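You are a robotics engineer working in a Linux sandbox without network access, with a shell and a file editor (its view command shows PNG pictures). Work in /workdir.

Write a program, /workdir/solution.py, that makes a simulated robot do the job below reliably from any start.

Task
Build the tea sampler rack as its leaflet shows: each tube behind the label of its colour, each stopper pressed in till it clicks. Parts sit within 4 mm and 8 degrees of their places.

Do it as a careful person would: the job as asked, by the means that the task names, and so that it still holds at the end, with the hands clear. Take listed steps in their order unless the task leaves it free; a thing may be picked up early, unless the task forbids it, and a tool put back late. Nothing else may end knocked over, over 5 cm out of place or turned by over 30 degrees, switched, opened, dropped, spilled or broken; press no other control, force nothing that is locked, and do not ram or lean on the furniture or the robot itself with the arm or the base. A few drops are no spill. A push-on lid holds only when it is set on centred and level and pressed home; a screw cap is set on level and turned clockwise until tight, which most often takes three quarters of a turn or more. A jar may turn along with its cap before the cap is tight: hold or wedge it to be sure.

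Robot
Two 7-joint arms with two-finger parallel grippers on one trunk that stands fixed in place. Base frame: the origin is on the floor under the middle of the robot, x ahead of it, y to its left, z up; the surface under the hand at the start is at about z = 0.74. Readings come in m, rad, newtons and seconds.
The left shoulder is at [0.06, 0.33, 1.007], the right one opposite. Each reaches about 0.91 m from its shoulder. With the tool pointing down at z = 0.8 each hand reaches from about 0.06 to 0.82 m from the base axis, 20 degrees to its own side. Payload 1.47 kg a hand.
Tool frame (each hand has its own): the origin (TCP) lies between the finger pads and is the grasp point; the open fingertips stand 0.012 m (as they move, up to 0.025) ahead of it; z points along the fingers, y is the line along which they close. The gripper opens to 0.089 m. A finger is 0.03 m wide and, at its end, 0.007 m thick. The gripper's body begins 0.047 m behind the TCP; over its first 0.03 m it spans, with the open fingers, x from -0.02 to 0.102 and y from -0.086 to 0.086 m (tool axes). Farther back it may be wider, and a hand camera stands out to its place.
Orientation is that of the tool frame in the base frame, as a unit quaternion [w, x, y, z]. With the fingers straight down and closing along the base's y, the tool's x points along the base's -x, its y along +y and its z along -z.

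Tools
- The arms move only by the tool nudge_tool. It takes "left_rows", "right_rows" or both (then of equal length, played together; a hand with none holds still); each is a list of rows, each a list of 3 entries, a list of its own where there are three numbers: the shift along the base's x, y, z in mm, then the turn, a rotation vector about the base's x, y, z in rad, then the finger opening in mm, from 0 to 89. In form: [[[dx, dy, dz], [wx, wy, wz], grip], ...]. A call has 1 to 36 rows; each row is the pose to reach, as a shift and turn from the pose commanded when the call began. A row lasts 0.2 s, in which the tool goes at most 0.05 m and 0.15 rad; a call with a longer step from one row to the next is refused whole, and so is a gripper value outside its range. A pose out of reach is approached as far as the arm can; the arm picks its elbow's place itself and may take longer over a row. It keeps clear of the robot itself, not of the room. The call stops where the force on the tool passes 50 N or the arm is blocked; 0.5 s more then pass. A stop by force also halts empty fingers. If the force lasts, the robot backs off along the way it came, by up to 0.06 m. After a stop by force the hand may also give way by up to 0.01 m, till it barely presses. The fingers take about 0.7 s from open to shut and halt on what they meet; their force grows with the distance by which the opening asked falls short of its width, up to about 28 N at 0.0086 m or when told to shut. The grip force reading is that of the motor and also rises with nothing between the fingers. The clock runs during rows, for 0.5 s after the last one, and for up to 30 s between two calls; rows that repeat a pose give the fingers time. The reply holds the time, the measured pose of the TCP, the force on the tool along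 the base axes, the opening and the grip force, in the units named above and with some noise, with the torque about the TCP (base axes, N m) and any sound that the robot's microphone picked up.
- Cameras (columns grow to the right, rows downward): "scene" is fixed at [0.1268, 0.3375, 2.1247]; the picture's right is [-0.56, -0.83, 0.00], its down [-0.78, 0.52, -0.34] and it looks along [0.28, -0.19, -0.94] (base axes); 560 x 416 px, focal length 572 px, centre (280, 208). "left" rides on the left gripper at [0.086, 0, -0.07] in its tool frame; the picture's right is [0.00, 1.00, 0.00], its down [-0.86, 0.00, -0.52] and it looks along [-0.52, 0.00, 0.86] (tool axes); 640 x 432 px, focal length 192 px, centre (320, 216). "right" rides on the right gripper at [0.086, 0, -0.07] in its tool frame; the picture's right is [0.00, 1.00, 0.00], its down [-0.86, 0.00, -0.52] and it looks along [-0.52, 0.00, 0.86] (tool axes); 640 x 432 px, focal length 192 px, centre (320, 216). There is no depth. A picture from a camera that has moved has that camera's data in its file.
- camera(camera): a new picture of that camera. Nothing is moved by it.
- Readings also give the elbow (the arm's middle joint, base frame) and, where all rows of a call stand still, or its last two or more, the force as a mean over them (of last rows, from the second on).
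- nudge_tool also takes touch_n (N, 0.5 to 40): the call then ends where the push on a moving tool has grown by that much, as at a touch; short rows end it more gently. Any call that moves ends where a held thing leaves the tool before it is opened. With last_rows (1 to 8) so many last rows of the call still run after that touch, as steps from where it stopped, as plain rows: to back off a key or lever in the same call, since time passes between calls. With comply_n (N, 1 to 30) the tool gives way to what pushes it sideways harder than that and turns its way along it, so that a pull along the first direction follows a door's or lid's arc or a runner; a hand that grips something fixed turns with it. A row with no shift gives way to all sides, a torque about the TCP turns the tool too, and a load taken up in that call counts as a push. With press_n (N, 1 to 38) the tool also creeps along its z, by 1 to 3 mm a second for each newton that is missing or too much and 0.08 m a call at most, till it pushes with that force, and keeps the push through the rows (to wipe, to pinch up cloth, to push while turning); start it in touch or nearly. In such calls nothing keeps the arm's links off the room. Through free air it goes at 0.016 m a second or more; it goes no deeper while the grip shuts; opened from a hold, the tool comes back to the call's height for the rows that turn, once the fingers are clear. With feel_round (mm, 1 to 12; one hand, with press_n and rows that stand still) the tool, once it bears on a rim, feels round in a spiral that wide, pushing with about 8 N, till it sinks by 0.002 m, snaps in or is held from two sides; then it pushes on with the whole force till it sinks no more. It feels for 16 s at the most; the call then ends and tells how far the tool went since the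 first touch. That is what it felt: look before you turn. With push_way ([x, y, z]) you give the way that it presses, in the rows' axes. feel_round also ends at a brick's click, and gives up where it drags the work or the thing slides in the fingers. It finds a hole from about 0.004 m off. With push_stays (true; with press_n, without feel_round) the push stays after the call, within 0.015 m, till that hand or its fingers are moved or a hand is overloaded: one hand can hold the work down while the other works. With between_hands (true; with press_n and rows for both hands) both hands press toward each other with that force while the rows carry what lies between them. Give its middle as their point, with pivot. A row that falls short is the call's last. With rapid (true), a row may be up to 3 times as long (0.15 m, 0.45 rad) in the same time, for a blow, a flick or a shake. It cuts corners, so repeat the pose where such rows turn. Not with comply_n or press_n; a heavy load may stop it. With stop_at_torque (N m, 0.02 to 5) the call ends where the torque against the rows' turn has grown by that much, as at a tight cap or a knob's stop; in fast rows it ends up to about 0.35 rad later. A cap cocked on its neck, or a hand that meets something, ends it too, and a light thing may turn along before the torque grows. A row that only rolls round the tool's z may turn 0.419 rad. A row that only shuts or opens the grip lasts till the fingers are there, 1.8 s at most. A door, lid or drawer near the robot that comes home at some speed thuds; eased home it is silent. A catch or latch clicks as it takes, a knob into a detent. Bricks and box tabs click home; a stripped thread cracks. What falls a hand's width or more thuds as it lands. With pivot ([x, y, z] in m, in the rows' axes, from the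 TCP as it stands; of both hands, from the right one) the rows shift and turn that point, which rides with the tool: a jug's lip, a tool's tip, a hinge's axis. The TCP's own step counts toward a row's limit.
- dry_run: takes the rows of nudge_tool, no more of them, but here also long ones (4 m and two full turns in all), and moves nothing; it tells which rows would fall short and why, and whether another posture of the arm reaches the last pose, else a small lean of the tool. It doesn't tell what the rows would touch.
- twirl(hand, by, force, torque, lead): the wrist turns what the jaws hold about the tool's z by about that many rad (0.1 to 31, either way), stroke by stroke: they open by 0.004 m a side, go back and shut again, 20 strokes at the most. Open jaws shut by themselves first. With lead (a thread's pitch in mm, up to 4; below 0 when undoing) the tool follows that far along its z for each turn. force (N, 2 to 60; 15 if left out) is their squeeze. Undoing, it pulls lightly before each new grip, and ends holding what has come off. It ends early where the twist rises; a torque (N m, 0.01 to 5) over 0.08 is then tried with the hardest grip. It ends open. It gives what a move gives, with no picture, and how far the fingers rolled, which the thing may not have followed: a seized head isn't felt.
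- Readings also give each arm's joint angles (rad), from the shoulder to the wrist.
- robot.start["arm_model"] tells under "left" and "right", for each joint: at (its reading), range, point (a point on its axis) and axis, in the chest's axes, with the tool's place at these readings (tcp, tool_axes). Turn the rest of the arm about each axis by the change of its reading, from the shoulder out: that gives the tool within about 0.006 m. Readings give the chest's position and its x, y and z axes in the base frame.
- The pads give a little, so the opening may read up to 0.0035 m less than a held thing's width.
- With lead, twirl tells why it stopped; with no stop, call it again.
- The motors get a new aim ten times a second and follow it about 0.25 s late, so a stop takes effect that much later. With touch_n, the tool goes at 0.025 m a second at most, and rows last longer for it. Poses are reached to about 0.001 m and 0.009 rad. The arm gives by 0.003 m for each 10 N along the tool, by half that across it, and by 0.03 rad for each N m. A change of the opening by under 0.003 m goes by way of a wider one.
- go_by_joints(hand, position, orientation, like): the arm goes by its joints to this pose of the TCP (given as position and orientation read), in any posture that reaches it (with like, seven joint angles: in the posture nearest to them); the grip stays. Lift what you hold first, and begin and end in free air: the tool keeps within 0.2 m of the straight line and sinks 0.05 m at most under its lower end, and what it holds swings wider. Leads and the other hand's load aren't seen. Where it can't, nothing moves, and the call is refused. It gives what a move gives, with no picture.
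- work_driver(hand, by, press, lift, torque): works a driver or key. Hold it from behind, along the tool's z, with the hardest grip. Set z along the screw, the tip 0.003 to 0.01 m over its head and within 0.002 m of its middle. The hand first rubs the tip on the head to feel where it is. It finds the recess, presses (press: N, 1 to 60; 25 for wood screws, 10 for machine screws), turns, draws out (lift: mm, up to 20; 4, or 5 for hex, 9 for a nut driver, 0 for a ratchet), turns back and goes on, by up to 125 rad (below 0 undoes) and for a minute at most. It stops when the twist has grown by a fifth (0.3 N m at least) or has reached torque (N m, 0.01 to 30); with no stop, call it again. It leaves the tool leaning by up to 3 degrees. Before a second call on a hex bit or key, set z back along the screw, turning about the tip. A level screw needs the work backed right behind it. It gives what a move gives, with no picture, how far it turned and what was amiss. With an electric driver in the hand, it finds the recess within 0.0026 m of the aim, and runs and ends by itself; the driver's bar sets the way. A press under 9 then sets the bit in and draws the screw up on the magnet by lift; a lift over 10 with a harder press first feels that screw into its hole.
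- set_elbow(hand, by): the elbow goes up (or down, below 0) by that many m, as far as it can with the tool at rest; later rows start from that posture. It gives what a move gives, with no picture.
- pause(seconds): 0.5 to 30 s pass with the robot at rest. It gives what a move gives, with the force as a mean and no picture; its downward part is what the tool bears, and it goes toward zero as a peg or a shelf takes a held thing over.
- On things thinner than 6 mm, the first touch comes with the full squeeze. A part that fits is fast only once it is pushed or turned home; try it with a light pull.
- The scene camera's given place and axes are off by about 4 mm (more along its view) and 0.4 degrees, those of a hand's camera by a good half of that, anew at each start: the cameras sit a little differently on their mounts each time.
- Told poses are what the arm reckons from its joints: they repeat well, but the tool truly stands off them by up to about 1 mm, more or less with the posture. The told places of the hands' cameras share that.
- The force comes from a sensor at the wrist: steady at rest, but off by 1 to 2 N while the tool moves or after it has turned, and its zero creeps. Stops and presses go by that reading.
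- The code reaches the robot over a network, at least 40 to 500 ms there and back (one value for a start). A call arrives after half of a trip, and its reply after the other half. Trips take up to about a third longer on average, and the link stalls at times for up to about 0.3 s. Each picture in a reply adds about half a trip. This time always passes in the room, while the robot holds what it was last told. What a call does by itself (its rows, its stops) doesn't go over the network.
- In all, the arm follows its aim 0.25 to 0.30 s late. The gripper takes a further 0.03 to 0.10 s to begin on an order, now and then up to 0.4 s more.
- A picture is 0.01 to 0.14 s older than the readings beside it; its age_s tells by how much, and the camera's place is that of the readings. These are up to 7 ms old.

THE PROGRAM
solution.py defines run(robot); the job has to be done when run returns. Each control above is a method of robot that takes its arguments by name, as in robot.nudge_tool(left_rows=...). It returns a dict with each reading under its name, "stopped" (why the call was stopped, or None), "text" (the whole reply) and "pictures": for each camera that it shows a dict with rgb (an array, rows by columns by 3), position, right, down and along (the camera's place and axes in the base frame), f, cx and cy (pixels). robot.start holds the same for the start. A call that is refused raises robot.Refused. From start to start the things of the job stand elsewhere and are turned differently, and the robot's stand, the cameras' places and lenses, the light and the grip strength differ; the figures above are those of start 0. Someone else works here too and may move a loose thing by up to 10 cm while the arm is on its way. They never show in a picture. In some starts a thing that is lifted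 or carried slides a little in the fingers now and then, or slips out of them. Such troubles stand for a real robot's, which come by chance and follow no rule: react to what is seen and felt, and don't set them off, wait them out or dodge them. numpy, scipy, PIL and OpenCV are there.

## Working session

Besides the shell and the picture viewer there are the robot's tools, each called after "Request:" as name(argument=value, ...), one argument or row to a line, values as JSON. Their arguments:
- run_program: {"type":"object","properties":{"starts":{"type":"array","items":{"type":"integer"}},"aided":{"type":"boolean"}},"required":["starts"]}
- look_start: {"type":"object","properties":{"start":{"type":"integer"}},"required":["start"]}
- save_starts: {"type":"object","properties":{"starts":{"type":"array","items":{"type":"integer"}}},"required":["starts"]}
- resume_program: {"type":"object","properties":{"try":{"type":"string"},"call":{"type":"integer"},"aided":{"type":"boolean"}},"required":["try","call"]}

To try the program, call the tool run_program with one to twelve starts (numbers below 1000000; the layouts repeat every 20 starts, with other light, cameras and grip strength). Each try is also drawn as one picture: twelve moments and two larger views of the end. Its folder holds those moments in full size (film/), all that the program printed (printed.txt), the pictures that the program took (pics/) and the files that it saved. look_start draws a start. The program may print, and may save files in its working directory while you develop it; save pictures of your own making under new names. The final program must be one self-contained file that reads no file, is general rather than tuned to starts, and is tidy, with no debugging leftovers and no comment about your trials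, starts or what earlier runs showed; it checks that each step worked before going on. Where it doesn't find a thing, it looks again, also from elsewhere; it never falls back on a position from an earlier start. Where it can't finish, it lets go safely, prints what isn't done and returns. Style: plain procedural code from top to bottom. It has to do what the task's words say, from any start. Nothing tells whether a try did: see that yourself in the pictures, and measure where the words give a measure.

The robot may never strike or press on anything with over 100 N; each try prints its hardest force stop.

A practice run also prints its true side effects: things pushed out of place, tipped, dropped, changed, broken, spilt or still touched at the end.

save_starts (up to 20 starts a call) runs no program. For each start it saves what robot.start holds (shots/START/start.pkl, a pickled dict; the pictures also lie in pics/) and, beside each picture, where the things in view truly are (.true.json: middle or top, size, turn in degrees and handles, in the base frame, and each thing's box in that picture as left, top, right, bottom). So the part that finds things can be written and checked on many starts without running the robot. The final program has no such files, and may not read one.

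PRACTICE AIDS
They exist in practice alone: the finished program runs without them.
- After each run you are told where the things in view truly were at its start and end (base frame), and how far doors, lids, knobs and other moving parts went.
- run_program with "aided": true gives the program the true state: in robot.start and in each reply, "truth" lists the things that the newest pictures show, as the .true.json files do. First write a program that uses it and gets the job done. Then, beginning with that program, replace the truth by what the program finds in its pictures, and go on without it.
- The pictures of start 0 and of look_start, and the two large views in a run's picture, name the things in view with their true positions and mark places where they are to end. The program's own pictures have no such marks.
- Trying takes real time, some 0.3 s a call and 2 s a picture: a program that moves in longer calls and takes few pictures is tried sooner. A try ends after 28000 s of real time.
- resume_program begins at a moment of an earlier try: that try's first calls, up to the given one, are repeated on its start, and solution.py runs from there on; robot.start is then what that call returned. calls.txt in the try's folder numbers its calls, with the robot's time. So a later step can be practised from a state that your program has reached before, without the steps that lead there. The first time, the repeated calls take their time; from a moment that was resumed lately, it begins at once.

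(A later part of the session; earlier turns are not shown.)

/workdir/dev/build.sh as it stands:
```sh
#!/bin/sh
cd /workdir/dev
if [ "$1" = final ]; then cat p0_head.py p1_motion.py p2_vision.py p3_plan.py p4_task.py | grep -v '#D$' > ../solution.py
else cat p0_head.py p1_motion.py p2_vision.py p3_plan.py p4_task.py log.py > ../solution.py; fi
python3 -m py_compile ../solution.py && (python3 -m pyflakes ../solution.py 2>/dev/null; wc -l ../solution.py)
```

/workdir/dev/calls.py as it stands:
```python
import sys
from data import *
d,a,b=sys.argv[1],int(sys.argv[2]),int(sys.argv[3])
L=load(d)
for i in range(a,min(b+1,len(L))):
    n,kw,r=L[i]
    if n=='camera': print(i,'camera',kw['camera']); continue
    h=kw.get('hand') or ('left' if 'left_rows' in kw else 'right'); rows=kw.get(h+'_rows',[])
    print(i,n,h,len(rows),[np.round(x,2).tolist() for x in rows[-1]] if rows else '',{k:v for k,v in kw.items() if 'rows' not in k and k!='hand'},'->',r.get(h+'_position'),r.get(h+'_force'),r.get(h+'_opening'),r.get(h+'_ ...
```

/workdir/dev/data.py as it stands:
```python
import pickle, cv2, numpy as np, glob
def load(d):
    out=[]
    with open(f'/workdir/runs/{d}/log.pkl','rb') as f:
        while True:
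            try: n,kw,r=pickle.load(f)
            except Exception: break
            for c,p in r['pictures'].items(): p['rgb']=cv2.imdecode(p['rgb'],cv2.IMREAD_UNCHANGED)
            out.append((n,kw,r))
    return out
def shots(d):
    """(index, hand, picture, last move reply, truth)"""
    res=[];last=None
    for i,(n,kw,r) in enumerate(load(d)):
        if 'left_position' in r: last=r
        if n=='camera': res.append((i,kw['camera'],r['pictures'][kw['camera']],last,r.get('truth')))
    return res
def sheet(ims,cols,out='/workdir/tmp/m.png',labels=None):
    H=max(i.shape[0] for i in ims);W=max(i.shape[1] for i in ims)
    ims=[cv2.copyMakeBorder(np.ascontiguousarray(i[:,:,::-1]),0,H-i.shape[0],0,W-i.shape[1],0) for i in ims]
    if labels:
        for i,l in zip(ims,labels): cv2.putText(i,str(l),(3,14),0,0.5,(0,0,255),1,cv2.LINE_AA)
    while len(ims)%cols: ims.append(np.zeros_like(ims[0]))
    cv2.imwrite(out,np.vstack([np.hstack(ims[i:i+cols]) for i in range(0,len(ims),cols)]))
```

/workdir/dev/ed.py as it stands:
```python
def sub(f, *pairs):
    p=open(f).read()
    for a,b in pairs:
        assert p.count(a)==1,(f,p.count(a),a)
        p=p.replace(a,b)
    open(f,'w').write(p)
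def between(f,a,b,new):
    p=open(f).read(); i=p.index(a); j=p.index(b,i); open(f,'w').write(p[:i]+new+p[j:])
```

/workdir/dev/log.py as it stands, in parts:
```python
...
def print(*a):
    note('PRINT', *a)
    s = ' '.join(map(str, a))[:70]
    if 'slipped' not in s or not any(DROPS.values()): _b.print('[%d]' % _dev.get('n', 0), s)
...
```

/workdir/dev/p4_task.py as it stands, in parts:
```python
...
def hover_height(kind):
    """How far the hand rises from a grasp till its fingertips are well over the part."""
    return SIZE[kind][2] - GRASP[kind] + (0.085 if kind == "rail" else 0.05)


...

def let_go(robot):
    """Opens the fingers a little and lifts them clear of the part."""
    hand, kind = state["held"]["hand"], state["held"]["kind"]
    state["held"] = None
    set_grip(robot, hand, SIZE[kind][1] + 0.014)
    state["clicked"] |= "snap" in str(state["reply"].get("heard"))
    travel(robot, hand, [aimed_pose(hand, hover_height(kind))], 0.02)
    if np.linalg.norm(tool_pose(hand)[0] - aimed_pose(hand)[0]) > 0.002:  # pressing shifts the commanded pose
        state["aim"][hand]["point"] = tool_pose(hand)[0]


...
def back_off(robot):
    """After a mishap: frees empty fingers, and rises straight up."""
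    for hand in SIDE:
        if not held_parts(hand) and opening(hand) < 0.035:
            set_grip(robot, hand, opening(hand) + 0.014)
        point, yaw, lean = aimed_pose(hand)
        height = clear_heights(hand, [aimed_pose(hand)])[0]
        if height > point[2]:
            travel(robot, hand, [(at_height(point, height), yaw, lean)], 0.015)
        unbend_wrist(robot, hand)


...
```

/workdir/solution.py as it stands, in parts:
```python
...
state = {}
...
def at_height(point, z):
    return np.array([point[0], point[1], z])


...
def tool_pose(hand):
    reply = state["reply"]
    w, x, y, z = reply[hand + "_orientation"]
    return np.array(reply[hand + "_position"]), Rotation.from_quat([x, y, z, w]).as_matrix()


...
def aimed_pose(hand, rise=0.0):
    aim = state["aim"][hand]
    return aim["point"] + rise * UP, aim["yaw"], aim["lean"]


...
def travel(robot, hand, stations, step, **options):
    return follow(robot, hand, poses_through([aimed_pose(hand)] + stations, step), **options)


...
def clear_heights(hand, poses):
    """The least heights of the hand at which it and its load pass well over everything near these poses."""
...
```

Request:
run_program(
  starts=[231,232,233,234,235,236,237,238,239,244,250,253],
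  aided=true,
)

```text
start 231: the program ran to its end; ended at 798 s after 304 calls; force stops 0; side effects: none; picture: runs/023_start231/film.png
truly, at the start (base frame, m): slate rack foot middle [0.382, 0.308, 0.751], turned 92.0 degrees; rack post middle [0.485, -0.072, 0.779], turned -128.0 degrees; rack post middle [0.41, -0.072, 0.779], turned -125.0 degrees; rack rail middle [0.555, 0.134, 0.745], turned -55.0 degrees; red sample tube middle [0.611, 0.332, 0.803], turned -63.0 degrees; cream sample tube middle [0.547, 0.334, 0.803], turned -63.0 degrees; green sample tube middle [0.584, 0.385, 0.803], turned -63.0 degrees; yellow sample tube middle [0.521, 0.387, 0.803], turned -63.0 degrees; blue sample tube middle [0.557, 0.439, 0.803], turned -63.0 degrees; tube stopper middle [0.635, -0.128, 0.752], turned -90.0 degrees; tube stopper middle [0.479, -0.125, 0.752], turned -53.0 degrees; tube stopper middle [0.441, -0.259, 0.752], turned -82.0 degrees; tube stopper middle [0.527, -0.199, 0.752], turned -88.0 degrees; tube stopper middle [0.493, -0.266, 0.752], turned -95.0 degrees; filling block middle [0.559, 0.373, 0.754], turned -63.0 degrees; leaflet middle [0.781, -0.12, 0.873], turned 90.0 degrees
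truly, at the end (base frame, m): slate rack foot middle [0.382, 0.308, 0.751], turned 92.0 degrees; rack post middle [0.378, 0.426, 0.787], turned -65.0 degrees; rack post middle [0.386, 0.19, 0.787], turned 96.0 degrees; rack rail middle [0.382, 0.308, 0.817], turned -88.0 degrees; red sample tube middle [0.386, 0.224, 0.805], turned -88.0 degrees; cream sample tube middle [0.384, 0.266, 0.805], turned -88.0 degrees; green sample tube middle [0.382, 0.308, 0.805], turned -88.0 degrees; yellow sample tube middle [0.381, 0.35, 0.805], turned -88.0 degrees; blue sample tube middle [0.379, 0.392, 0.805], turned -87.0 degrees; tube stopper middle [0.379, 0.392, 0.864], turned -42.0 degrees; tube stopper middle [0.386, 0.224, 0.864], turned -6.0 degrees; tube stopper middle [0.384, 0.266, 0.864], turned -7.0 degrees; tube stopper middle [0.381, 0.35, 0.864], turned -9.0 degrees; tube stopper middle [0.382, 0.308, 0.864], turned -4.0 degrees; filling block middle [0.559, 0.373, 0.754], turned -63.0 degrees
[34] Trouble: the post slipped out of the fingers.
[304] The rack is built.
built 13, t=797, real 1010 s

start 232: the program ran to its end; ended at 532 s after 229 calls; force stops 0; side effects: none; picture: runs/023_start232/film.png
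truly, at the start (base frame, m): slate rack foot middle [0.365, -0.031, 0.751], turned 104.0 degrees; rack post middle [0.415, -0.26, 0.779], turned -113.0 degrees; rack post middle [0.458, -0.211, 0.779], turned -69.0 degrees; rack rail middle [0.52, -0.05, 0.745], turned -99.0 degrees; red sample tube middle [0.521, 0.186, 0.803], turned -80.0 degrees; cream sample tube middle [0.461, 0.206, 0.803], turned -80.0 degrees; green sample tube middle [0.511, 0.245, 0.803], turned -80.0 degrees; yellow sample tube middle [0.451, 0.265, 0.803], turned -80.0 degrees; blue sample tube middle [0.501, 0.305, 0.803], turned -80.0 degrees; tube stopper middle [0.512, -0.235, 0.752], turned -102.0 degrees; tube stopper middle [0.42, -0.357, 0.752], turned -97.0 degrees; tube stopper middle [0.378, -0.423, 0.752], turned 99.0 degrees; tube stopper middle [0.584, -0.25, 0.752], turned -91.0 degrees; tube stopper middle [0.558, -0.341, 0.752], turned -107.0 degrees; filling block middle [0.483, 0.241, 0.754], turned -80.0 degrees; leaflet middle [0.731, -0.27, 0.873], turned 90.0 degrees
truly, at the end (base frame, m): slate rack foot middle [0.365, -0.031, 0.751], turned 104.0 degrees; rack post middle [0.337, 0.084, 0.787], turned -175.0 degrees; rack rail middle [0.364, -0.031, 0.817], turned -76.0 degrees; red sample tube middle [0.385, -0.113, 0.805], turned -76.0 degrees; cream sample tube middle [0.375, -0.072, 0.805], turned -76.0 degrees; green sample tube middle [0.365, -0.031, 0.805], turned -77.0 degrees; yellow sample tube middle [0.355, 0.01, 0.805], turned -76.0 degrees; blue sample tube middle [0.344, 0.05, 0.805], turned -76.0 degrees; tube stopper middle [0.365, -0.031, 0.864], turned -104.0 degrees; tube stopper middle [0.385, -0.113, 0.864], turned -84.0 degrees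; tube stopper middle [0.375, -0.072, 0.864], turned 128.0 degrees; tube stopper middle [0.344, 0.05, 0.864], turned -154.0 degrees; tube stopper middle [0.355, 0.01, 0.864], turned -138.0 degrees; filling block middle [0.483, 0.241, 0.754], turned -80.0 degrees
[229] The rack is built.
built 13, t=532, real 705 s

start 233: the program ran to its end; ended at 556 s after 230 calls; force stops 0; side effects: none; picture: runs/023_start233/film.png
truly, at the start (base frame, m): slate rack foot middle [0.374, -0.024, 0.751], turned -126.0 degrees; rack post middle [0.317, -0.235, 0.779], turned -116.0 degrees; rack post middle [0.416, -0.301, 0.779], turned -82.0 degrees; rack rail middle [0.546, -0.052, 0.745], turned -94.0 degrees; red sample tube middle [0.544, 0.197, 0.803], turned -73.0 degrees; cream sample tube middle [0.481, 0.209, 0.803], turned -73.0 degrees; green sample tube middle [0.526, 0.255, 0.803], turned -73.0 degrees; yellow sample tube middle [0.464, 0.267, 0.803], turned -73.0 degrees; blue sample tube middle [0.508, 0.312, 0.803], turned -73.0 degrees; tube stopper middle [0.37, -0.271, 0.752], turned 63.0 degrees; tube stopper middle [0.424, -0.236, 0.752], turned -75.0 degrees; tube stopper middle [0.367, -0.348, 0.752], turned -106.0 degrees; tube stopper middle [0.472, -0.21, 0.752], turned -93.0 degrees; tube stopper middle [0.539, -0.28, 0.752], turned -59.0 degrees; leaflet middle [0.726, 0.301, 0.873], turned -84.0 degrees; filling block middle [0.499, 0.246, 0.754], turned -73.0 degrees
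truly, at the end (base frame, m): slate rack foot middle [0.374, -0.024, 0.751], turned -126.0 degrees; rack post middle [0.305, -0.12, 0.787], turned -106.0 degrees; rack post middle [0.444, 0.071, 0.787], turned -28.0 degrees; rack rail middle [0.375, -0.024, 0.817], turned -126.0 degrees; red sample tube middle [0.423, 0.044, 0.805], turned -126.0 degrees; cream sample tube middle [0.399, 0.009, 0.805], turned -126.0 degrees; green sample tube middle [0.375, -0.024, 0.805], turned -126.0 degrees; yellow sample tube middle [0.349, -0.058, 0.805], turned -126.0 degrees; blue sample tube middle [0.325, -0.092, 0.805], turned -126.0 degrees; tube stopper middle [0.423, 0.044, 0.864], turned 12.0 degrees; tube stopper middle [0.375, -0.024, 0.864], turned -81.0 degrees; tube stopper middle [0.399, 0.009, 0.864], turned -141.0 degrees; tube stopper middle [0.349, -0.058, 0.864], turned -144.0 degrees; tube stopper middle [0.325, -0.092, 0.864], turned -155.0 degrees; filling block middle [0.499, 0.246, 0.754], turned -73.0 degrees; leaflet middle [0.726, 0.301, 0.873], turned -84.0 degrees
[230] The rack is built.
built 13, t=555, real 734 s

start 234: the program ran to its end; ended at 527 s after 233 calls; force stops 0; side effects: none; picture: runs/023_start234/film.png
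truly, at the start (base frame, m): slate rack foot middle [0.295, 0.04, 0.751], turned -71.0 degrees; rack post middle [0.364, -0.125, 0.779], turned -106.0 degrees; rack post middle [0.472, -0.161, 0.779], turned -103.0 degrees; rack rail middle [0.467, 0.026, 0.745], turned -83.0 degrees; red sample tube middle [0.49, 0.25, 0.803], turned -92.0 degrees; cream sample tube middle [0.435, 0.282, 0.803], turned -92.0 degrees; green sample tube middle [0.493, 0.31, 0.803], turned -92.0 degrees; yellow sample tube middle [0.438, 0.342, 0.803], turned -92.0 degrees; blue sample tube middle [0.495, 0.37, 0.803], turned -92.0 degrees; tube stopper middle [0.532, -0.143, 0.752], turned -4.0 degrees; tube stopper middle [0.331, -0.23, 0.752], turned -96.0 degrees; tube stopper middle [0.264, -0.209, 0.752], turned 2.0 degrees; tube stopper middle [0.404, -0.179, 0.752], turned -94.0 degrees; tube stopper middle [0.35, -0.316, 0.752], turned -113.0 degrees; filling block middle [0.465, 0.311, 0.754], turned -92.0 degrees; leaflet middle [0.692, 0.314, 0.873], turned -88.0 degrees
truly, at the end (base frame, m): slate rack foot middle [0.295, 0.04, 0.751], turned -71.0 degrees; rack post middle [0.257, 0.152, 0.787], turned -87.0 degrees; rack post middle [0.333, -0.072, 0.787], turned -84.0 degrees; rack rail middle [0.296, 0.041, 0.817], turned -71.0 degrees; red sample tube middle [0.269, 0.12, 0.805], turned -71.0 degrees; cream sample tube middle [0.281, 0.081, 0.805], turned -71.0 degrees; green sample tube middle [0.296, 0.041, 0.805], turned -71.0 degrees; yellow sample tube middle [0.309, 0.001, 0.805], turned -72.0 degrees; blue sample tube middle [0.322, -0.039, 0.805], turned -71.0 degrees; tube stopper middle [0.322, -0.039, 0.864], turned -60.0 degrees; tube stopper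 middle [0.309, 0.001, 0.864], turned -107.0 degrees; tube stopper middle [0.269, 0.12, 0.864], turned 96.0 degrees; tube stopper middle [0.281, 0.081, 0.864], turned -76.0 degrees; tube stopper middle [0.296, 0.041, 0.864], turned -94.0 degrees; filling block middle [0.465, 0.311, 0.754], turned -92.0 degrees
[233] The rack is built.
built 13, t=527, real 677 s

start 235: the program ran to its end; ended at 710 s after 280 calls; force stops 0; side effects: none; picture: runs/023_start235/film.png
truly, at the start (base frame, m): slate rack foot middle [0.405, 0.029, 0.751], turned 130.0 degrees; rack post middle [0.382, -0.176, 0.779], turned -107.0 degrees; rack post middle [0.525, -0.14, 0.779], turned -127.0 degrees; rack rail middle [0.593, 0.114, 0.745], turned -92.0 degrees; red sample tube middle [0.476, 0.262, 0.803], turned -88.0 degrees; cream sample tube middle [0.419, 0.29, 0.803], turned -88.0 degrees; green sample tube middle [0.474, 0.322, 0.803], turned -88.0 degrees; yellow sample tube middle [0.417, 0.35, 0.803], turned -88.0 degrees; blue sample tube middle [0.473, 0.382, 0.803], turned -88.0 degrees; tube stopper middle [0.576, -0.125, 0.752], turned -128.0 degrees; tube stopper middle [0.381, -0.268, 0.752], turned -119.0 degrees; tube stopper middle [0.326, -0.15, 0.752], turned 154.0 degrees; tube stopper middle [0.459, -0.159, 0.752], turned -131.0 degrees; tube stopper middle [0.553, -0.264, 0.752], turned -128.0 degrees; filling block middle [0.446, 0.321, 0.754], turned -88.0 degrees; leaflet middle [0.731, -0.17, 0.873], turned 90.0 degrees
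truly, at the end (base frame, m): slate rack foot middle [0.407, 0.029, 0.751], turned 131.0 degrees; rack post middle [0.484, -0.06, 0.787], turned -127.0 degrees; rack post middle [0.331, 0.119, 0.787], turned 169.0 degrees; rack rail middle [0.408, 0.029, 0.817], turned -49.0 degrees; red sample tube middle [0.462, -0.035, 0.805], turned -49.0 degrees; cream sample tube middle [0.435, -0.003, 0.805], turned -50.0 degrees; green sample tube middle [0.408, 0.029, 0.805], turned -50.0 degrees; yellow sample tube middle [0.38, 0.061, 0.805], turned -49.0 degrees; blue sample tube middle [0.353, 0.093, 0.805], turned -49.0 degrees; tube stopper middle [0.353, 0.093, 0.864], turned -175.0 degrees; tube stopper middle [0.408, 0.029, 0.864], turned -80.0 degrees; tube stopper middle [0.462, -0.035, 0.864], turned -106.0 degrees; tube stopper middle [0.435, -0.003, 0.864], turned -31.0 degrees; tube stopper middle [0.38, 0.061, 0.864], turned -85.0 degrees; leaflet middle [0.731, -0.17, 0.873], turned 90.0 degrees; filling block middle [0.446, 0.321, 0.754], turned -88.0 degrees
[38] Trouble: the post does not go in.
[40] Trouble: the right hand fell short of its goal (out of reach).
[280] The rack is built.
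built 13, t=710, real 920 s

start 236: the program ran to its end; ended at 737 s after 309 calls; force stops 0; side effects: none; picture: runs/023_start236/film.png
truly, at the start (base frame, m): slate rack foot middle [0.35, 0.079, 0.751], turned 85.0 degrees; rack post middle [0.344, -0.128, 0.779], turned -127.0 degrees; rack post middle [0.346, -0.275, 0.779], turned -79.0 degrees; rack rail middle [0.48, -0.029, 0.745], turned 105.0 degrees; red sample tube middle [0.497, 0.305, 0.803], turned -66.0 degrees; cream sample tube middle [0.433, 0.31, 0.803], turned -66.0 degrees; green sample tube middle [0.472, 0.36, 0.803], turned -66.0 degrees; yellow sample tube middle [0.409, 0.365, 0.803], turned -66.0 degrees; blue sample tube middle [0.448, 0.415, 0.803], turned -66.0 degrees; tube stopper middle [0.345, -0.204, 0.752], turned -148.0 degrees; tube stopper middle [0.408, -0.234, 0.752], turned 81.0 degrees; tube stopper middle [0.371, -0.317, 0.752], turned -77.0 degrees; tube stopper middle [0.53, -0.219, 0.752], turned -97.0 degrees; tube stopper middle [0.54, -0.27, 0.752], turned -89.0 degrees; filling block middle [0.447, 0.349, 0.754], turned -66.0 degrees; leaflet middle [0.681, -0.17, 0.873], turned 90.0 degrees
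truly, at the end (base frame, m): slate rack foot middle [0.35, 0.079, 0.751], turned 85.0 degrees; rack post middle [0.361, 0.196, 0.787], turned -134.0 degrees; rack post middle [0.34, -0.039, 0.787], turned -80.0 degrees; rack rail middle [0.351, 0.078, 0.817], turned 85.0 degrees; red sample tube middle [0.344, -0.005, 0.805], turned -95.0 degrees; cream sample tube middle [0.347, 0.037, 0.805], turned -95.0 degrees; green sample tube middle [0.351, 0.079, 0.805], turned -95.0 degrees; yellow sample tube middle [0.355, 0.121, 0.805], turned -95.0 degrees; blue sample tube middle [0.357, 0.163, 0.805], turned -95.0 degrees; tube stopper middle [0.344, -0.005, 0.864], turned -93.0 degrees; tube stopper middle [0.347, 0.037, 0.864], turned 136.0 degrees; tube stopper middle [0.351, 0.079, 0.864], turned -82.0 degrees; tube stopper middle [0.355, 0.121, 0.864], turned -161.0 degrees; tube stopper middle [0.357, 0.163, 0.864], turned -170.0 degrees; filling block middle [0.447, 0.349, 0.754], turned -66.0 degrees
[33] Trouble: the post slipped out of the fingers.
[84] Trouble: the post slipped out of the fingers.
[309] The rack is built.
built 13, t=737, real 910 s

start 237: the program ran to its end; ended at 484 s after 234 calls; force stops 0; side effects: none; picture: runs/023_start237/film.png
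truly, at the start (base frame, m): slate rack foot middle [0.364, 0.029, 0.751], turned 82.0 degrees; rack post middle [0.312, -0.147, 0.779], turned -95.0 degrees; rack post middle [0.338, -0.204, 0.779], turned -63.0 degrees; rack rail middle [0.536, -0.007, 0.745], turned 60.0 degrees; red sample tube middle [0.476, 0.275, 0.803], turned -98.0 degrees; cream sample tube middle [0.425, 0.313, 0.803], turned -98.0 degrees; green sample tube middle [0.484, 0.335, 0.803], turned -98.0 degrees; yellow sample tube middle [0.433, 0.372, 0.803], turned -98.0 degrees; blue sample tube middle [0.493, 0.394, 0.803], turned -98.0 degrees; tube stopper middle [0.452, -0.17, 0.752], turned -75.0 degrees; tube stopper middle [0.578, -0.193, 0.752], turned -95.0 degrees; tube stopper middle [0.397, -0.318, 0.752], turned -97.0 degrees; tube stopper middle [0.529, -0.186, 0.752], turned -64.0 degrees; tube stopper middle [0.528, -0.263, 0.752], turned -92.0 degrees; filling block middle [0.457, 0.339, 0.754], turned -98.0 degrees; leaflet middle [0.742, 0.274, 0.873], turned -91.0 degrees
truly, at the end (base frame, m): slate rack foot middle [0.364, 0.029, 0.751], turned 82.0 degrees; rack post middle [0.348, -0.088, 0.787], turned -88.0 degrees; rack rail middle [0.364, 0.029, 0.817], turned 82.0 degrees; red sample tube middle [0.352, -0.054, 0.805], turned -98.0 degrees; cream sample tube middle [0.358, -0.013, 0.805], turned -98.0 degrees; green sample tube middle [0.364, 0.029, 0.805], turned -98.0 degrees; yellow sample tube middle [0.369, 0.071, 0.805], turned -98.0 degrees; tube stopper middle [0.358, -0.013, 0.864], turned -113.0 degrees; tube stopper middle [0.376, 0.112, 0.864], turned -149.0 degrees; tube stopper middle [0.352, -0.054, 0.864], turned -106.0 degrees;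 tube stopper middle [0.369, 0.071, 0.864], turned -133.0 degrees; tube stopper middle [0.364, 0.029, 0.864], turned -115.0 degrees
[234] The rack is built.
built 13, t=484, real 649 s

start 238: the program ran to its end; ended at 532 s after 235 calls; force stops 0; side effects: none; picture: runs/023_start238/film.png
truly, at the start (base frame, m): slate rack foot middle [0.495, -0.048, 0.751], turned -134.0 degrees; rack post middle [0.451, -0.212, 0.779], turned -62.0 degrees; rack post middle [0.496, -0.268, 0.779], turned -126.0 degrees; rack rail middle [0.68, -0.026, 0.745], turned -89.0 degrees; red sample tube middle [0.687, 0.164, 0.803], turned -98.0 degrees; cream sample tube middle [0.636, 0.201, 0.803], turned -98.0 degrees; green sample tube middle [0.695, 0.223, 0.803], turned -98.0 degrees; yellow sample tube middle [0.644, 0.26, 0.803], turned -98.0 degrees; blue sample tube middle [0.704, 0.282, 0.803], turned -98.0 degrees; tube stopper middle [0.613, -0.207, 0.752], turned -82.0 degrees; tube stopper middle [0.673, -0.19, 0.752], turned 86.0 degrees; tube stopper middle [0.454, -0.357, 0.752], turned -1.0 degrees; tube stopper middle [0.69, -0.279, 0.752], turned -68.0 degrees; tube stopper middle [0.573, -0.259, 0.752], turned -53.0 degrees; mini tea cake middle [0.46, 0.8, 0.75], turned -75.0 degrees; mini tea cake middle [0.55, 0.79, 0.75], turned -75.0 degrees
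truly, at the end (base frame, m): slate rack foot middle [0.495, -0.048, 0.751], turned -134.0 degrees; rack post middle [0.577, 0.036, 0.787], turned -18.0 degrees; rack post middle [0.412, -0.132, 0.787], turned -111.0 degrees; rack rail middle [0.495, -0.048, 0.817], turned -135.0 degrees; red sample tube middle [0.553, 0.012, 0.805], turned -134.0 degrees; cream sample tube middle [0.524, -0.019, 0.805], turned -142.0 degrees; green sample tube middle [0.494, -0.048, 0.805], turned -134.0 degrees; yellow sample tube middle [0.465, -0.078, 0.805], turned -135.0 degrees; blue sample tube middle [0.436, -0.108, 0.805], turned -134.0 degrees; tube stopper middle [0.494, -0.048, 0.864], turned -142.0 degrees; tube stopper middle [0.465, -0.078, 0.864], turned 26.0 degrees; tube stopper middle [0.553, 0.012, 0.864], turned -46.0 degrees; tube stopper middle [0.436, -0.108, 0.864], turned -158.0 degrees; tube stopper middle [0.524, -0.019, 0.864], turned -113.0 degrees; filling block middle [0.668, 0.227, 0.754], turned -98.0 degrees; leaflet middle [0.831, -0.22, 0.873], turned 90.0 degrees
[235] The rack is built.
built 13, t=532, real 726 s

start 239: the program ran to its end; ended at 473 s after 228 calls; force stops 0; side effects: none; picture: runs/023_start239/film.png
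truly, at the start (base frame, m): slate rack foot middle [0.331, -0.01, 0.751], turned 31.0 degrees; rack post middle [0.248, -0.166, 0.779], turned -99.0 degrees; rack post middle [0.345, -0.159, 0.779], turned -86.0 degrees; rack rail middle [0.522, 0.118, 0.745], turned 85.0 degrees; red sample tube middle [0.367, 0.181, 0.803], turned -83.0 degrees; cream sample tube middle [0.307, 0.203, 0.803], turned -83.0 degrees; green sample tube middle [0.359, 0.24, 0.803], turned -83.0 degrees; yellow sample tube middle [0.3, 0.263, 0.803], turned -83.0 degrees; blue sample tube middle [0.351, 0.3, 0.803], turned -83.0 degrees; tube stopper middle [0.528, -0.124, 0.752], turned -71.0 degrees; tube stopper middle [0.402, -0.209, 0.752], turned -74.0 degrees; tube stopper middle [0.284, -0.326, 0.752], turned -100.0 degrees; tube stopper middle [0.389, -0.261, 0.752], turned -99.0 degrees; tube stopper middle [0.513, -0.229, 0.752], turned -101.0 degrees; filling block middle [0.331, 0.237, 0.754], turned -83.0 degrees; leaflet middle [0.681, -0.17, 0.873], turned 90.0 degrees
truly, at the end (base frame, m): slate rack foot middle [0.331, -0.01, 0.751], turned 31.0 degrees; rack post middle [0.432, 0.051, 0.787], turned -97.0 degrees; rack post middle [0.229, -0.07, 0.787], turned -100.0 degrees; rack rail middle [0.33, -0.01, 0.817], turned 31.0 degrees; red sample tube middle [0.258, -0.053, 0.805], turned -149.0 degrees; cream sample tube middle [0.295, -0.031, 0.805], turned -149.0 degrees; green sample tube middle [0.33, -0.009, 0.805], turned -149.0 degrees; yellow sample tube middle [0.366, 0.012, 0.805], turned -148.0 degrees; blue sample tube middle [0.402, 0.034, 0.805], turned -149.0 degrees; tube stopper middle [0.402, 0.034, 0.864], turned 156.0 degrees; tube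 stopper middle [0.295, -0.031, 0.864], turned -162.0 degrees; tube stopper middle [0.33, -0.009, 0.864], turned -159.0 degrees; tube stopper middle [0.258, -0.053, 0.864], turned -173.0 degrees; tube stopper middle [0.366, 0.012, 0.864], turned 140.0 degrees; filling block middle [0.331, 0.237, 0.754], turned -83.0 degrees; leaflet middle [0.707, 0.274, 0.873], turned -92.0 degrees
[228] The rack is built.
built 13, t=473, real 622 s

start 244: the program ran to its end; ended at 618 s after 263 calls; force stops 0; side effects: none; picture: runs/023_start244/film.png
truly, at the start (base frame, m): slate rack foot middle [0.459, -0.027, 0.751], turned 108.0 degrees; rack post middle [0.385, -0.218, 0.779], turned -98.0 degrees; rack post middle [0.395, -0.296, 0.779], turned -111.0 degrees; rack rail middle [0.61, -0.025, 0.745], turned -81.0 degrees; red sample tube middle [0.438, 0.196, 0.803], turned -96.0 degrees; cream sample tube middle [0.385, 0.232, 0.803], turned -96.0 degrees; green sample tube middle [0.444, 0.256, 0.803], turned -96.0 degrees; yellow sample tube middle [0.392, 0.292, 0.803], turned -96.0 degrees; blue sample tube middle [0.45, 0.315, 0.803], turned -96.0 degrees; tube stopper middle [0.475, -0.263, 0.752], turned -179.0 degrees; tube stopper middle [0.45, -0.327, 0.752], turned -114.0 degrees; tube stopper middle [0.52, -0.281, 0.752], turned -84.0 degrees; tube stopper middle [0.592, -0.31, 0.752], turned -88.0 degrees; tube stopper middle [0.613, -0.356, 0.752], turned -92.0 degrees; filling block middle [0.416, 0.259, 0.754], turned -96.0 degrees; leaflet middle [0.781, -0.27, 0.873], turned 90.0 degrees
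truly, at the end (base frame, m): slate rack foot middle [0.459, -0.027, 0.751], turned 108.0 degrees; rack post middle [0.495, -0.14, 0.787], turned -95.0 degrees; rack post middle [0.424, 0.085, 0.787], turned 147.0 degrees; rack rail middle [0.459, -0.027, 0.817], turned -73.0 degrees; red sample tube middle [0.484, -0.107, 0.805], turned -72.0 degrees; cream sample tube middle [0.471, -0.067, 0.805], turned -72.0 degrees; green sample tube middle [0.459, -0.027, 0.805], turned -73.0 degrees; yellow sample tube middle [0.447, 0.013, 0.805], turned -73.0 degrees; blue sample tube middle [0.434, 0.054, 0.805], turned -72.0 degrees; tube stopper middle [0.471, -0.067, 0.864], turned 154.0 degrees; tube stopper middle [0.484, -0.107, 0.864], turned -96.0 degrees; tube stopper middle [0.459, -0.027, 0.864], turned -82.0 degrees; tube stopper middle [0.447, 0.013, 0.864], turned -71.0 degrees; tube stopper middle [0.434, 0.054, 0.864], turned -64.0 degrees; filling block middle [0.416, 0.259, 0.754], turned -96.0 degrees; leaflet middle [0.781, -0.27, 0.873], turned 90.0 degrees
[221] Trouble: the stopper is not between the fingers.
[263] The rack is built.
built 13, t=618, real 760 s

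start 250: the program ran to its end; ended at 510 s after 241 calls; force stops 0; side effects: none; picture: runs/023_start250/film.png
truly, at the start (base frame, m): slate rack foot middle [0.476, 0.063, 0.751], turned 70.0 degrees; rack post middle [0.351, -0.176, 0.779], turned -119.0 degrees; rack post middle [0.414, -0.142, 0.779], turned -106.0 degrees; rack rail middle [0.624, -0.008, 0.745], turned -89.0 degrees; red sample tube middle [0.504, 0.285, 0.803], turned -93.0 degrees; cream sample tube middle [0.45, 0.318, 0.803], turned -93.0 degrees; green sample tube middle [0.507, 0.345, 0.803], turned -93.0 degrees; yellow sample tube middle [0.453, 0.378, 0.803], turned -93.0 degrees; blue sample tube middle [0.51, 0.405, 0.803], turned -93.0 degrees; tube stopper middle [0.624, -0.188, 0.752], turned -98.0 degrees; tube stopper middle [0.451, -0.24, 0.752], turned -103.0 degrees; tube stopper middle [0.498, -0.336, 0.752], turned -124.0 degrees; tube stopper middle [0.537, -0.111, 0.752], turned -89.0 degrees; tube stopper middle [0.512, -0.165, 0.752], turned -66.0 degrees; filling block middle [0.479, 0.346, 0.754], turned -93.0 degrees
truly, at the end (base frame, m): slate rack foot middle [0.476, 0.063, 0.751], turned 70.0 degrees; rack post middle [0.434, -0.047, 0.787], turned -110.0 degrees; rack post middle [0.517, 0.174, 0.787], turned -66.0 degrees; rack rail middle [0.476, 0.063, 0.817], turned -111.0 degrees; red sample tube middle [0.447, -0.016, 0.805], turned -111.0 degrees; cream sample tube middle [0.462, 0.024, 0.805], turned -111.0 degrees; green sample tube middle [0.476, 0.063, 0.805], turned -110.0 degrees; yellow sample tube middle [0.491, 0.102, 0.805], turned -111.0 degrees; blue sample tube middle [0.506, 0.142, 0.805],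 turned -111.0 degrees; tube stopper middle [0.506, 0.142, 0.864], turned 166.0 degrees; tube stopper middle [0.447, -0.016, 0.864], turned -139.0 degrees; tube stopper middle [0.462, 0.024, 0.864], turned -145.0 degrees; tube stopper middle [0.491, 0.102, 0.864], turned -124.0 degrees; tube stopper middle [0.476, 0.063, 0.864], turned -102.0 degrees; filling block middle [0.479, 0.346, 0.754], turned -93.0 degrees; leaflet middle [0.781, -0.17, 0.873], turned 90.0 degrees
[241] The rack is built.
built 13, t=510, real 696 s

start 253: the program ran to its end; ended at 497 s after 229 calls; force stops 0; side effects: none; picture: runs/023_start253/film.png
truly, at the start (base frame, m): slate rack foot middle [0.374, -0.024, 0.751], turned -126.0 degrees; rack post middle [0.317, -0.235, 0.779], turned -116.0 degrees; rack post middle [0.416, -0.301, 0.779], turned -82.0 degrees; rack rail middle [0.546, -0.052, 0.745], turned -94.0 degrees; red sample tube middle [0.544, 0.197, 0.803], turned -73.0 degrees; cream sample tube middle [0.481, 0.209, 0.803], turned -73.0 degrees; green sample tube middle [0.526, 0.255, 0.803], turned -73.0 degrees; yellow sample tube middle [0.464, 0.267, 0.803], turned -73.0 degrees; blue sample tube middle [0.508, 0.312, 0.803], turned -73.0 degrees; tube stopper middle [0.37, -0.271, 0.752], turned 63.0 degrees; tube stopper middle [0.424, -0.236, 0.752], turned -75.0 degrees; tube stopper middle [0.367, -0.348, 0.752], turned -106.0 degrees; tube stopper middle [0.472, -0.21, 0.752], turned -93.0 degrees; tube stopper middle [0.539, -0.28, 0.752], turned -59.0 degrees; filling block middle [0.499, 0.246, 0.754], turned -73.0 degrees; leaflet middle [0.726, 0.301, 0.873], turned -84.0 degrees
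truly, at the end (base frame, m): slate rack foot middle [0.374, -0.024, 0.751], turned -126.0 degrees; rack post middle [0.305, -0.12, 0.787], turned -106.0 degrees; rack post middle [0.443, 0.071, 0.787], turned -28.0 degrees; rack rail middle [0.374, -0.024, 0.817], turned -126.0 degrees; red sample tube middle [0.423, 0.043, 0.805], turned -125.0 degrees; cream sample tube middle [0.399, 0.01, 0.805], turned -125.0 degrees; green sample tube middle [0.374, -0.025, 0.805], turned -126.0 degrees; yellow sample tube middle [0.349, -0.058, 0.805], turned -126.0 degrees; blue sample tube middle [0.324, -0.092, 0.805], turned -126.0 degrees; tube stopper middle [0.423, 0.043, 0.864], turned 13.0 degrees; tube stopper middle [0.374, -0.025, 0.864], turned -81.0 degrees; tube stopper middle [0.399, 0.01, 0.864], turned -140.0 degrees; tube stopper middle [0.349, -0.058, 0.864], turned -143.0 degrees; tube stopper middle [0.324, -0.092, 0.864], turned -169.0 degrees; filling block middle [0.499, 0.246, 0.754], turned -73.0 degrees; leaflet middle [0.726, 0.301, 0.873], turned -84.0 degrees
[229] The rack is built.
built 13, t=497, real 649 s
```

```bash
cd /workdir/dev && ./build.sh final >/dev/null && cp ../solution.py final_v3.py; sed -n '1,200p' ../runs/023_start235/notes.txt | awk -F'[][]' '$2<=46' | grep -v survey | cut -c1-200; python3 calls.py 023_start235 30 46 | cut -c1-330; echo; for d in ../runs/023_*; do awk '/== post/{p=1} /== rail/{p=0} p' $d/notes.txt | grep -E 'TRUTH held|feel' | sed -e 's/it sank and bears again, or is held from two sides None//' -e 's/TRUTH held post//' -e 's/thought 0//' | tr '\n' ' '; echo; done
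```

```text
[17] calibrated left [-1.4 -0.7  3.3  2.  -2.9 -1.5] agree 1.00
[24] calibrated right [ 2.7  0.6 -4.2 -1.5  0.5  0. ] agree 1.00
[24] == post (-0.1185, 0.0) t=57
[27] post  [0.7 0.9] agree 1.00 of 93 score 1.00
[27] pick post right turn 1.49 lean 0.00 cost 0.01 [0.511, -0.227, -0.066, 2.592, -0.016, 0.775, -1.635]
[29] post  [-0.   0.2] agree 0.88 of 99 score 1.00
[30] opening 0.016
[34] TRUTH held post [-1.4  1.  -0.7] tilt 0 thought 0
[34] rack foot [-0.1  0.5] 0.02 deg agree 1.00 of 68 1
[34] place post right turn 1.45 [0.559, 0.267, 0.009, 2.103, -0.012, 0.768, -1.684]
[35] lower [ 0.1 -0.2  0.3] sag [-0.3  0.7] [0.0, 0.0, 0.2] False None
[36]    t=93.4 heard=None stopped=stopped in row 4 (right hand): the force on the tool changed by as much as was a
[36] lower [ 0.1 -0.2 15.7] sag [-0.3  0.6] [-0.1, 0.3, -0.1] True None
[37]    t=95.2 heard=None stopped=stopped in row 4 (right hand): the force on the tool changed by as much as was a
[37] lower [ 0.5  0.1 15.8] sag [-0.3  0.6] [0.1, 0.2, -0.2] True None
[38] feel  None [[0.0, -0.0027, -0.0017]]
[38] PRINT Trouble: the post does not go in.
[39] set down post [ 0.46 -0.26  0.8 ] turn 1.22 lean -0.00 cost 1.06
[40] PRINT Trouble: the right hand fell short of its goal (out of reach).
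[41] set down post [ 0.46 -0.26  0.8 ] turn 1.74 lean -0.00 cost 0.87
[44] TRUTH held post [-0.7 -0.  -2.3] tilt 2 thought 0
[45]    t=129.8 heard=None stopped=stopped in row 14 (right hand): the force on the tool changed by as much as was 
[45] lower [-0.3 -0.3  6.1] sag [0.2 0.6] [-0.3, 0.0, 0.3] True None
30 nudge_tool right 1 [[0.0, 0.0, 0.0], [0.0, 0.0, 0.0], 0.0] {} -> [0.3824, -0.1749, 0.8001] [0.1, 0.0, 0.4] 0.016  [('t', '82.0'), ("right joints allow a turn about the tool's z of", '[4.712, -1.396]')]
31 nudge_tool right 4 [[0.0, 0.0, 40.0], [0.0, 0.0, 0.0], 0.0] {} -> [0.3829, -0.1749, 0.8407] [0.3, -0.2, -0.2] 0.016  [('t', '83.7'), ("right joints allow a turn about the tool's z of", '[4.712, -1.396]')]
32 nudge_tool right 13 [[98.66, 112.42, 2.1], [-0.0, -0.0, 0.17], 0.0] {} -> [0.4815, -0.062, 0.8425] [-0.2, 0.4, 0.1] 0.016  [('t', '87.2'), ("right joints allow a turn about the tool's z of", '[5.411, -1.396]')]
33 nudge_tool right 3 [[0.0, 0.0, -5.0], [-0.0, -0.0, 0.0], 0.0] {'touch_n': 6} -> [0.4815, -0.0627, 0.8374] [-0.1, 0.0, 0.1] 0.016  [('t', '88.8'), ("right joints allow a turn about the tool's z of", '[5.411, -1.396]')]
34 camera right
35 nudge_tool right 6 [[-0.2, 0.87, -11.0], [0.0, -0.0, 0.0], 0.0] {'touch_n': 4} -> [0.4813, -0.0617, 0.8264] [0.0, 0.0, 0.2] 0.016  [('t', '91.6'), ("right joints allow a turn about the tool's z of", '[5.411, -1.396]')]
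36 nudge_tool right 10 [[0.0, -0.06, -20.0], [0.0, 0.0, 0.0], 0.0] {'touch_n': 5} -> [0.4813, -0.0617, 0.8218] [-0.1, 0.3, -0.1] 0.016  [('t', '93.4'), ("right joints allow a turn about the tool's z of", '[5.411, -2.094]'), ('stopped in row 4 (right hand)', 'the force on the tool changed by as much as was asked; the commanded p'
37 nudge_tool right 8 [[0.0, -0.06, -15.7], [0.0, 0.0, 0.0], 0.0] {'touch_n': 10} -> [0.4817, -0.0614, 0.8219] [0.1, 0.2, -0.2] 0.016  [('t', '95.2'), ("right joints allow a turn about the tool's z of", '[5.411, -2.094]'), ('stopped in row 4 (right hand)', 'the force on the tool changed by as much as was asked; the commanded p')
38 nudge_tool right 3 [[0.0, 0.0, 0.0], [0.0, 0.0, 0.0], 0.0] {'press_n': 10, 'feel_round': 3, 'push_way': [0, 0, -1]} -> [0.4817, -0.0642, 0.8201] [2.3, 2.1, 6.5] 0.016  [('t', '112.7'), ("right joints allow a turn about the tool's z of", '[5.411, -2.094]'), ('the right tool went since the first touch', '[0.0, -0.0027, -0.0017]
39 nudge_tool right 3 [[0.0, 0.0, 20.2], [0.0, 0.0, 0.0], 0.0] {} -> [0.4786, -0.0656, 0.835] [-0.1, 0.0, -0.4] 0.016  [('t', '114.3'), ("right joints allow a turn about the tool's z of", '[5.411, -1.396]')]
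40 nudge_tool right 18 [[-21.05, -199.0, 0.0], [-0.0, 0.0, -0.17], 0.0] {} -> [0.4577, -0.2645, 0.8349] [0.0, -0.2, -0.2] 0.016  [('t', '119.3'), ("right joints allow a turn about the tool's z of", '[4.887, -1.047]')]
41 nudge_tool right 2 [[0.0, 0.0, 7.23], [-0.0, 0.0, -0.0], 0.0] {} -> [0.4579, -0.2646, 0.8425] [0.1, -0.6, -0.5] 0.016  [('t', '120.7'), ("right joints allow a turn about the tool's z of", '[4.887, -1.047]')]
42 nudge_tool right 7 [[2.3, 4.18, -0.03], [-0.0, -0.0, -0.52], 0.0] {} -> [0.4597, -0.2601, 0.8414] [0.4, -0.4, -1.2] 0.016  [('t', '123.5'), ("right joints allow a turn about the tool's z of", '[4.363, -1.571]')]
43 nudge_tool right 5 [[0.0, 0.0, -17.0], [-0.0, 0.0, -0.0], 0.0] {'touch_n': 6} -> [0.4601, -0.2605, 0.8248] [-0.2, -0.3, -0.1] 0.016  [('t', '125.5'), ("right joints allow a turn about the tool's z of", '[4.363, -1.571]')]
44 camera right
45 nudge_tool right 15 [[0.08, 0.32, -33.0], [0.0, 0.0, 0.0], 0.0] {'touch_n': 3} -> [0.46, -0.2602, 0.7982] [-0.3, 0.0, 0.3] 0.016  [('t', '129.8'), ("right joints allow a turn about the tool's z of", '[4.538, -1.571]'), ('stopped in row 14 (right hand)', 'the force on the tool changed by as much as was asked; the commanded p')
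46 nudge_tool right 1 [[0.0, 0.0, 0.0], [0.0, 0.0, 0.0], 30.0] {} -> [0.46, -0.2602, 0.7982] [-0.4, -0.1, 0.1] 0.0296  [('t', '131.6'), ("right joints allow a turn about the tool's z of", '[4.538, -1.571]')]

[62]  [ 0.3  0.3 -0.2] tilt 1  [66] feel  [[-0.0011, 0.0024, -0.014]] [80]  [-0.4 -0.7  0.4] tilt 0  
[35]  [-0.2 -0.2 -0.3] tilt 0  [50]  [0.1 0.4 0.2] tilt 0  
[35]  [0.7 0.3 0.3] tilt 0  [50]  [ 1.1 -0.2 -0.5] tilt 0  
[36]  [ 0.7 -0.4  0. ] tilt 0  [52]  [-1.  -0.3  0.3] tilt 0  
[34]  [-1.4  1.  -0.7] tilt 0  [38] feel  None [[0.0, -0.0027, -0.0017]] [44]  [-0.7 -0.  -2.3] tilt 2  [73]  [-1.   0.1 -0.4] tilt 0  [77] feel  it sank and bears again, or is held from two side None [[-0.0009, -0.0008, -0.0133]] [90]  [-1.1  0.2  0.1] tilt 0  
[62]  [-0.3  0.9  2. ] tilt 4  [112]  [-0.3  0.4 -0.3] tilt 0  [128]  [ 1.2  0.3 -0.2] tilt 1 thought 1 
[35]  [ 0.1 -0.5  0.4] tilt 0  [39] feel  it sank and bears again, or is held from two side None [[0.0002, 0.0002, -0.0123]] [52]  [-0.4 -0.1 -0.2] tilt 0  [56] feel  it sank and bears again, or is held from two side None [[0.0004, -0.0015, -0.0131]] 
[36]  [-0.5  0.2  0.5] tilt 0  [40] feel  it sank and bears again, or is held from two side None [[-0.0019, -0.0004, -0.0135]] [53]  [-0.8 -0.2 -0.4] tilt 0  [57] feel  it sank and bears again, or is held from two side None [[-0.0001, -0.0003, -0.0128]] 
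[34]  [-0.5  0.3 -0.5] tilt 0  [49]  [-0.8  0.5  0.2] tilt 0  
[37]  [ 1.2 -0.2  0.1] tilt 0  [53]  [0.7 0.7 0.1] tilt 0  
[34]  [ 1.6  0.8 -0.1] tilt 0  [51]  [ 0.9 -0.6  0. ] tilt 0  
[35]  [-0.2 -1.4 -0.2] tilt 0  [50]  [-1.7 -0.7  0.1] tilt 0  
```

```bash
cd /workdir/dev; python3 - <<'E'
from ed import *
sub('p4_task.py',
('''    travel(robot, hand, [aimed_pose(hand, hover_height(kind))], 0.02)
    if np.linalg.norm(tool_pose(hand)[0] - aimed_pose(hand)[0]) > 0.002:  # pressing shifts the commanded pose
        state["aim"][hand]["point"] = tool_pose(hand)[0]
''','''    rise_free(robot, hand, hover_height(kind))
'''),
('''def let_go(robot):
''','''def rise_free(robot, hand, rise):
    """Goes straight up into free air, and reads the commanded pose there if pressing has shifted it."""
    travel(robot, hand, [aimed_pose(hand, rise)], 0.015)
    if np.linalg.norm(tool_pose(hand)[0] - aimed_pose(hand)[0]) > 0.002:
        state["aim"][hand]["point"] = tool_pose(hand)[0]


def let_go(robot):
'''),
('''        point, yaw, lean = aimed_pose(hand)
        height = clear_heights(hand, [aimed_pose(hand)])[0]
        if height > point[2]:
            travel(robot, hand, [(at_height(point, height), yaw, lean)], 0.015)
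''','''        rise = clear_heights(hand, [aimed_pose(hand)])[0] - aimed_pose(hand)[0][2]
        if rise > 0:
            rise_free(robot, hand, rise)
'''))
E
./build.sh final; cp ../solution.py final_v4.py; diff final_v3.py final_v4.py; python3 - <<'E'
import ast,builtins,re
src=open('/workdir/solution.py').read(); t=ast.parse(src)
defs=[n.name for n in t.body if isinstance(n,(ast.FunctionDef,ast.ClassDef))]+[e.id for n in t.body if isinstance(n,ast.Assign) for x in n.targets for e in ast.walk(x) if isinstance(e,ast.Name)]
print('unused:',[d for d in defs if len(re.findall(r'\b'+d+r'\b',src))<2])
print('long:',sum(len(l)>130 for l in src.splitlines()),'| file access:',re.findall(r'open\(|pickle|truth|#D',src))
E
```

```text
1602 ../solution.py
1287a1288,1294
> def rise_free(robot, hand, rise):
>     """Goes straight up into free air, and reads the commanded pose there if pressing has shifted it."""
>     travel(robot, hand, [aimed_pose(hand, rise)], 0.015)
>     if np.linalg.norm(tool_pose(hand)[0] - aimed_pose(hand)[0]) > 0.002:
>         state["aim"][hand]["point"] = tool_pose(hand)[0]
> 
> 
1294,1296c1301
<     travel(robot, hand, [aimed_pose(hand, hover_height(kind))], 0.02)
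<     if np.linalg.norm(tool_pose(hand)[0] - aimed_pose(hand)[0]) > 0.002:  # pressing shifts the commanded pose
<         state["aim"][hand]["point"] = tool_pose(hand)[0]
---
>     rise_free(robot, hand, hover_height(kind))
1531,1534c1536,1538
<         point, yaw, lean = aimed_pose(hand)
<         height = clear_heights(hand, [aimed_pose(hand)])[0]
<         if height > point[2]:
<             travel(robot, hand, [(at_height(point, height), yaw, lean)], 0.015)
---
>         rise = clear_heights(hand, [aimed_pose(hand)])[0] - aimed_pose(hand)[0][2]
>         if rise > 0:
>             rise_free(robot, hand, rise)
unused: ['run']
long: 0 | file access: []
```

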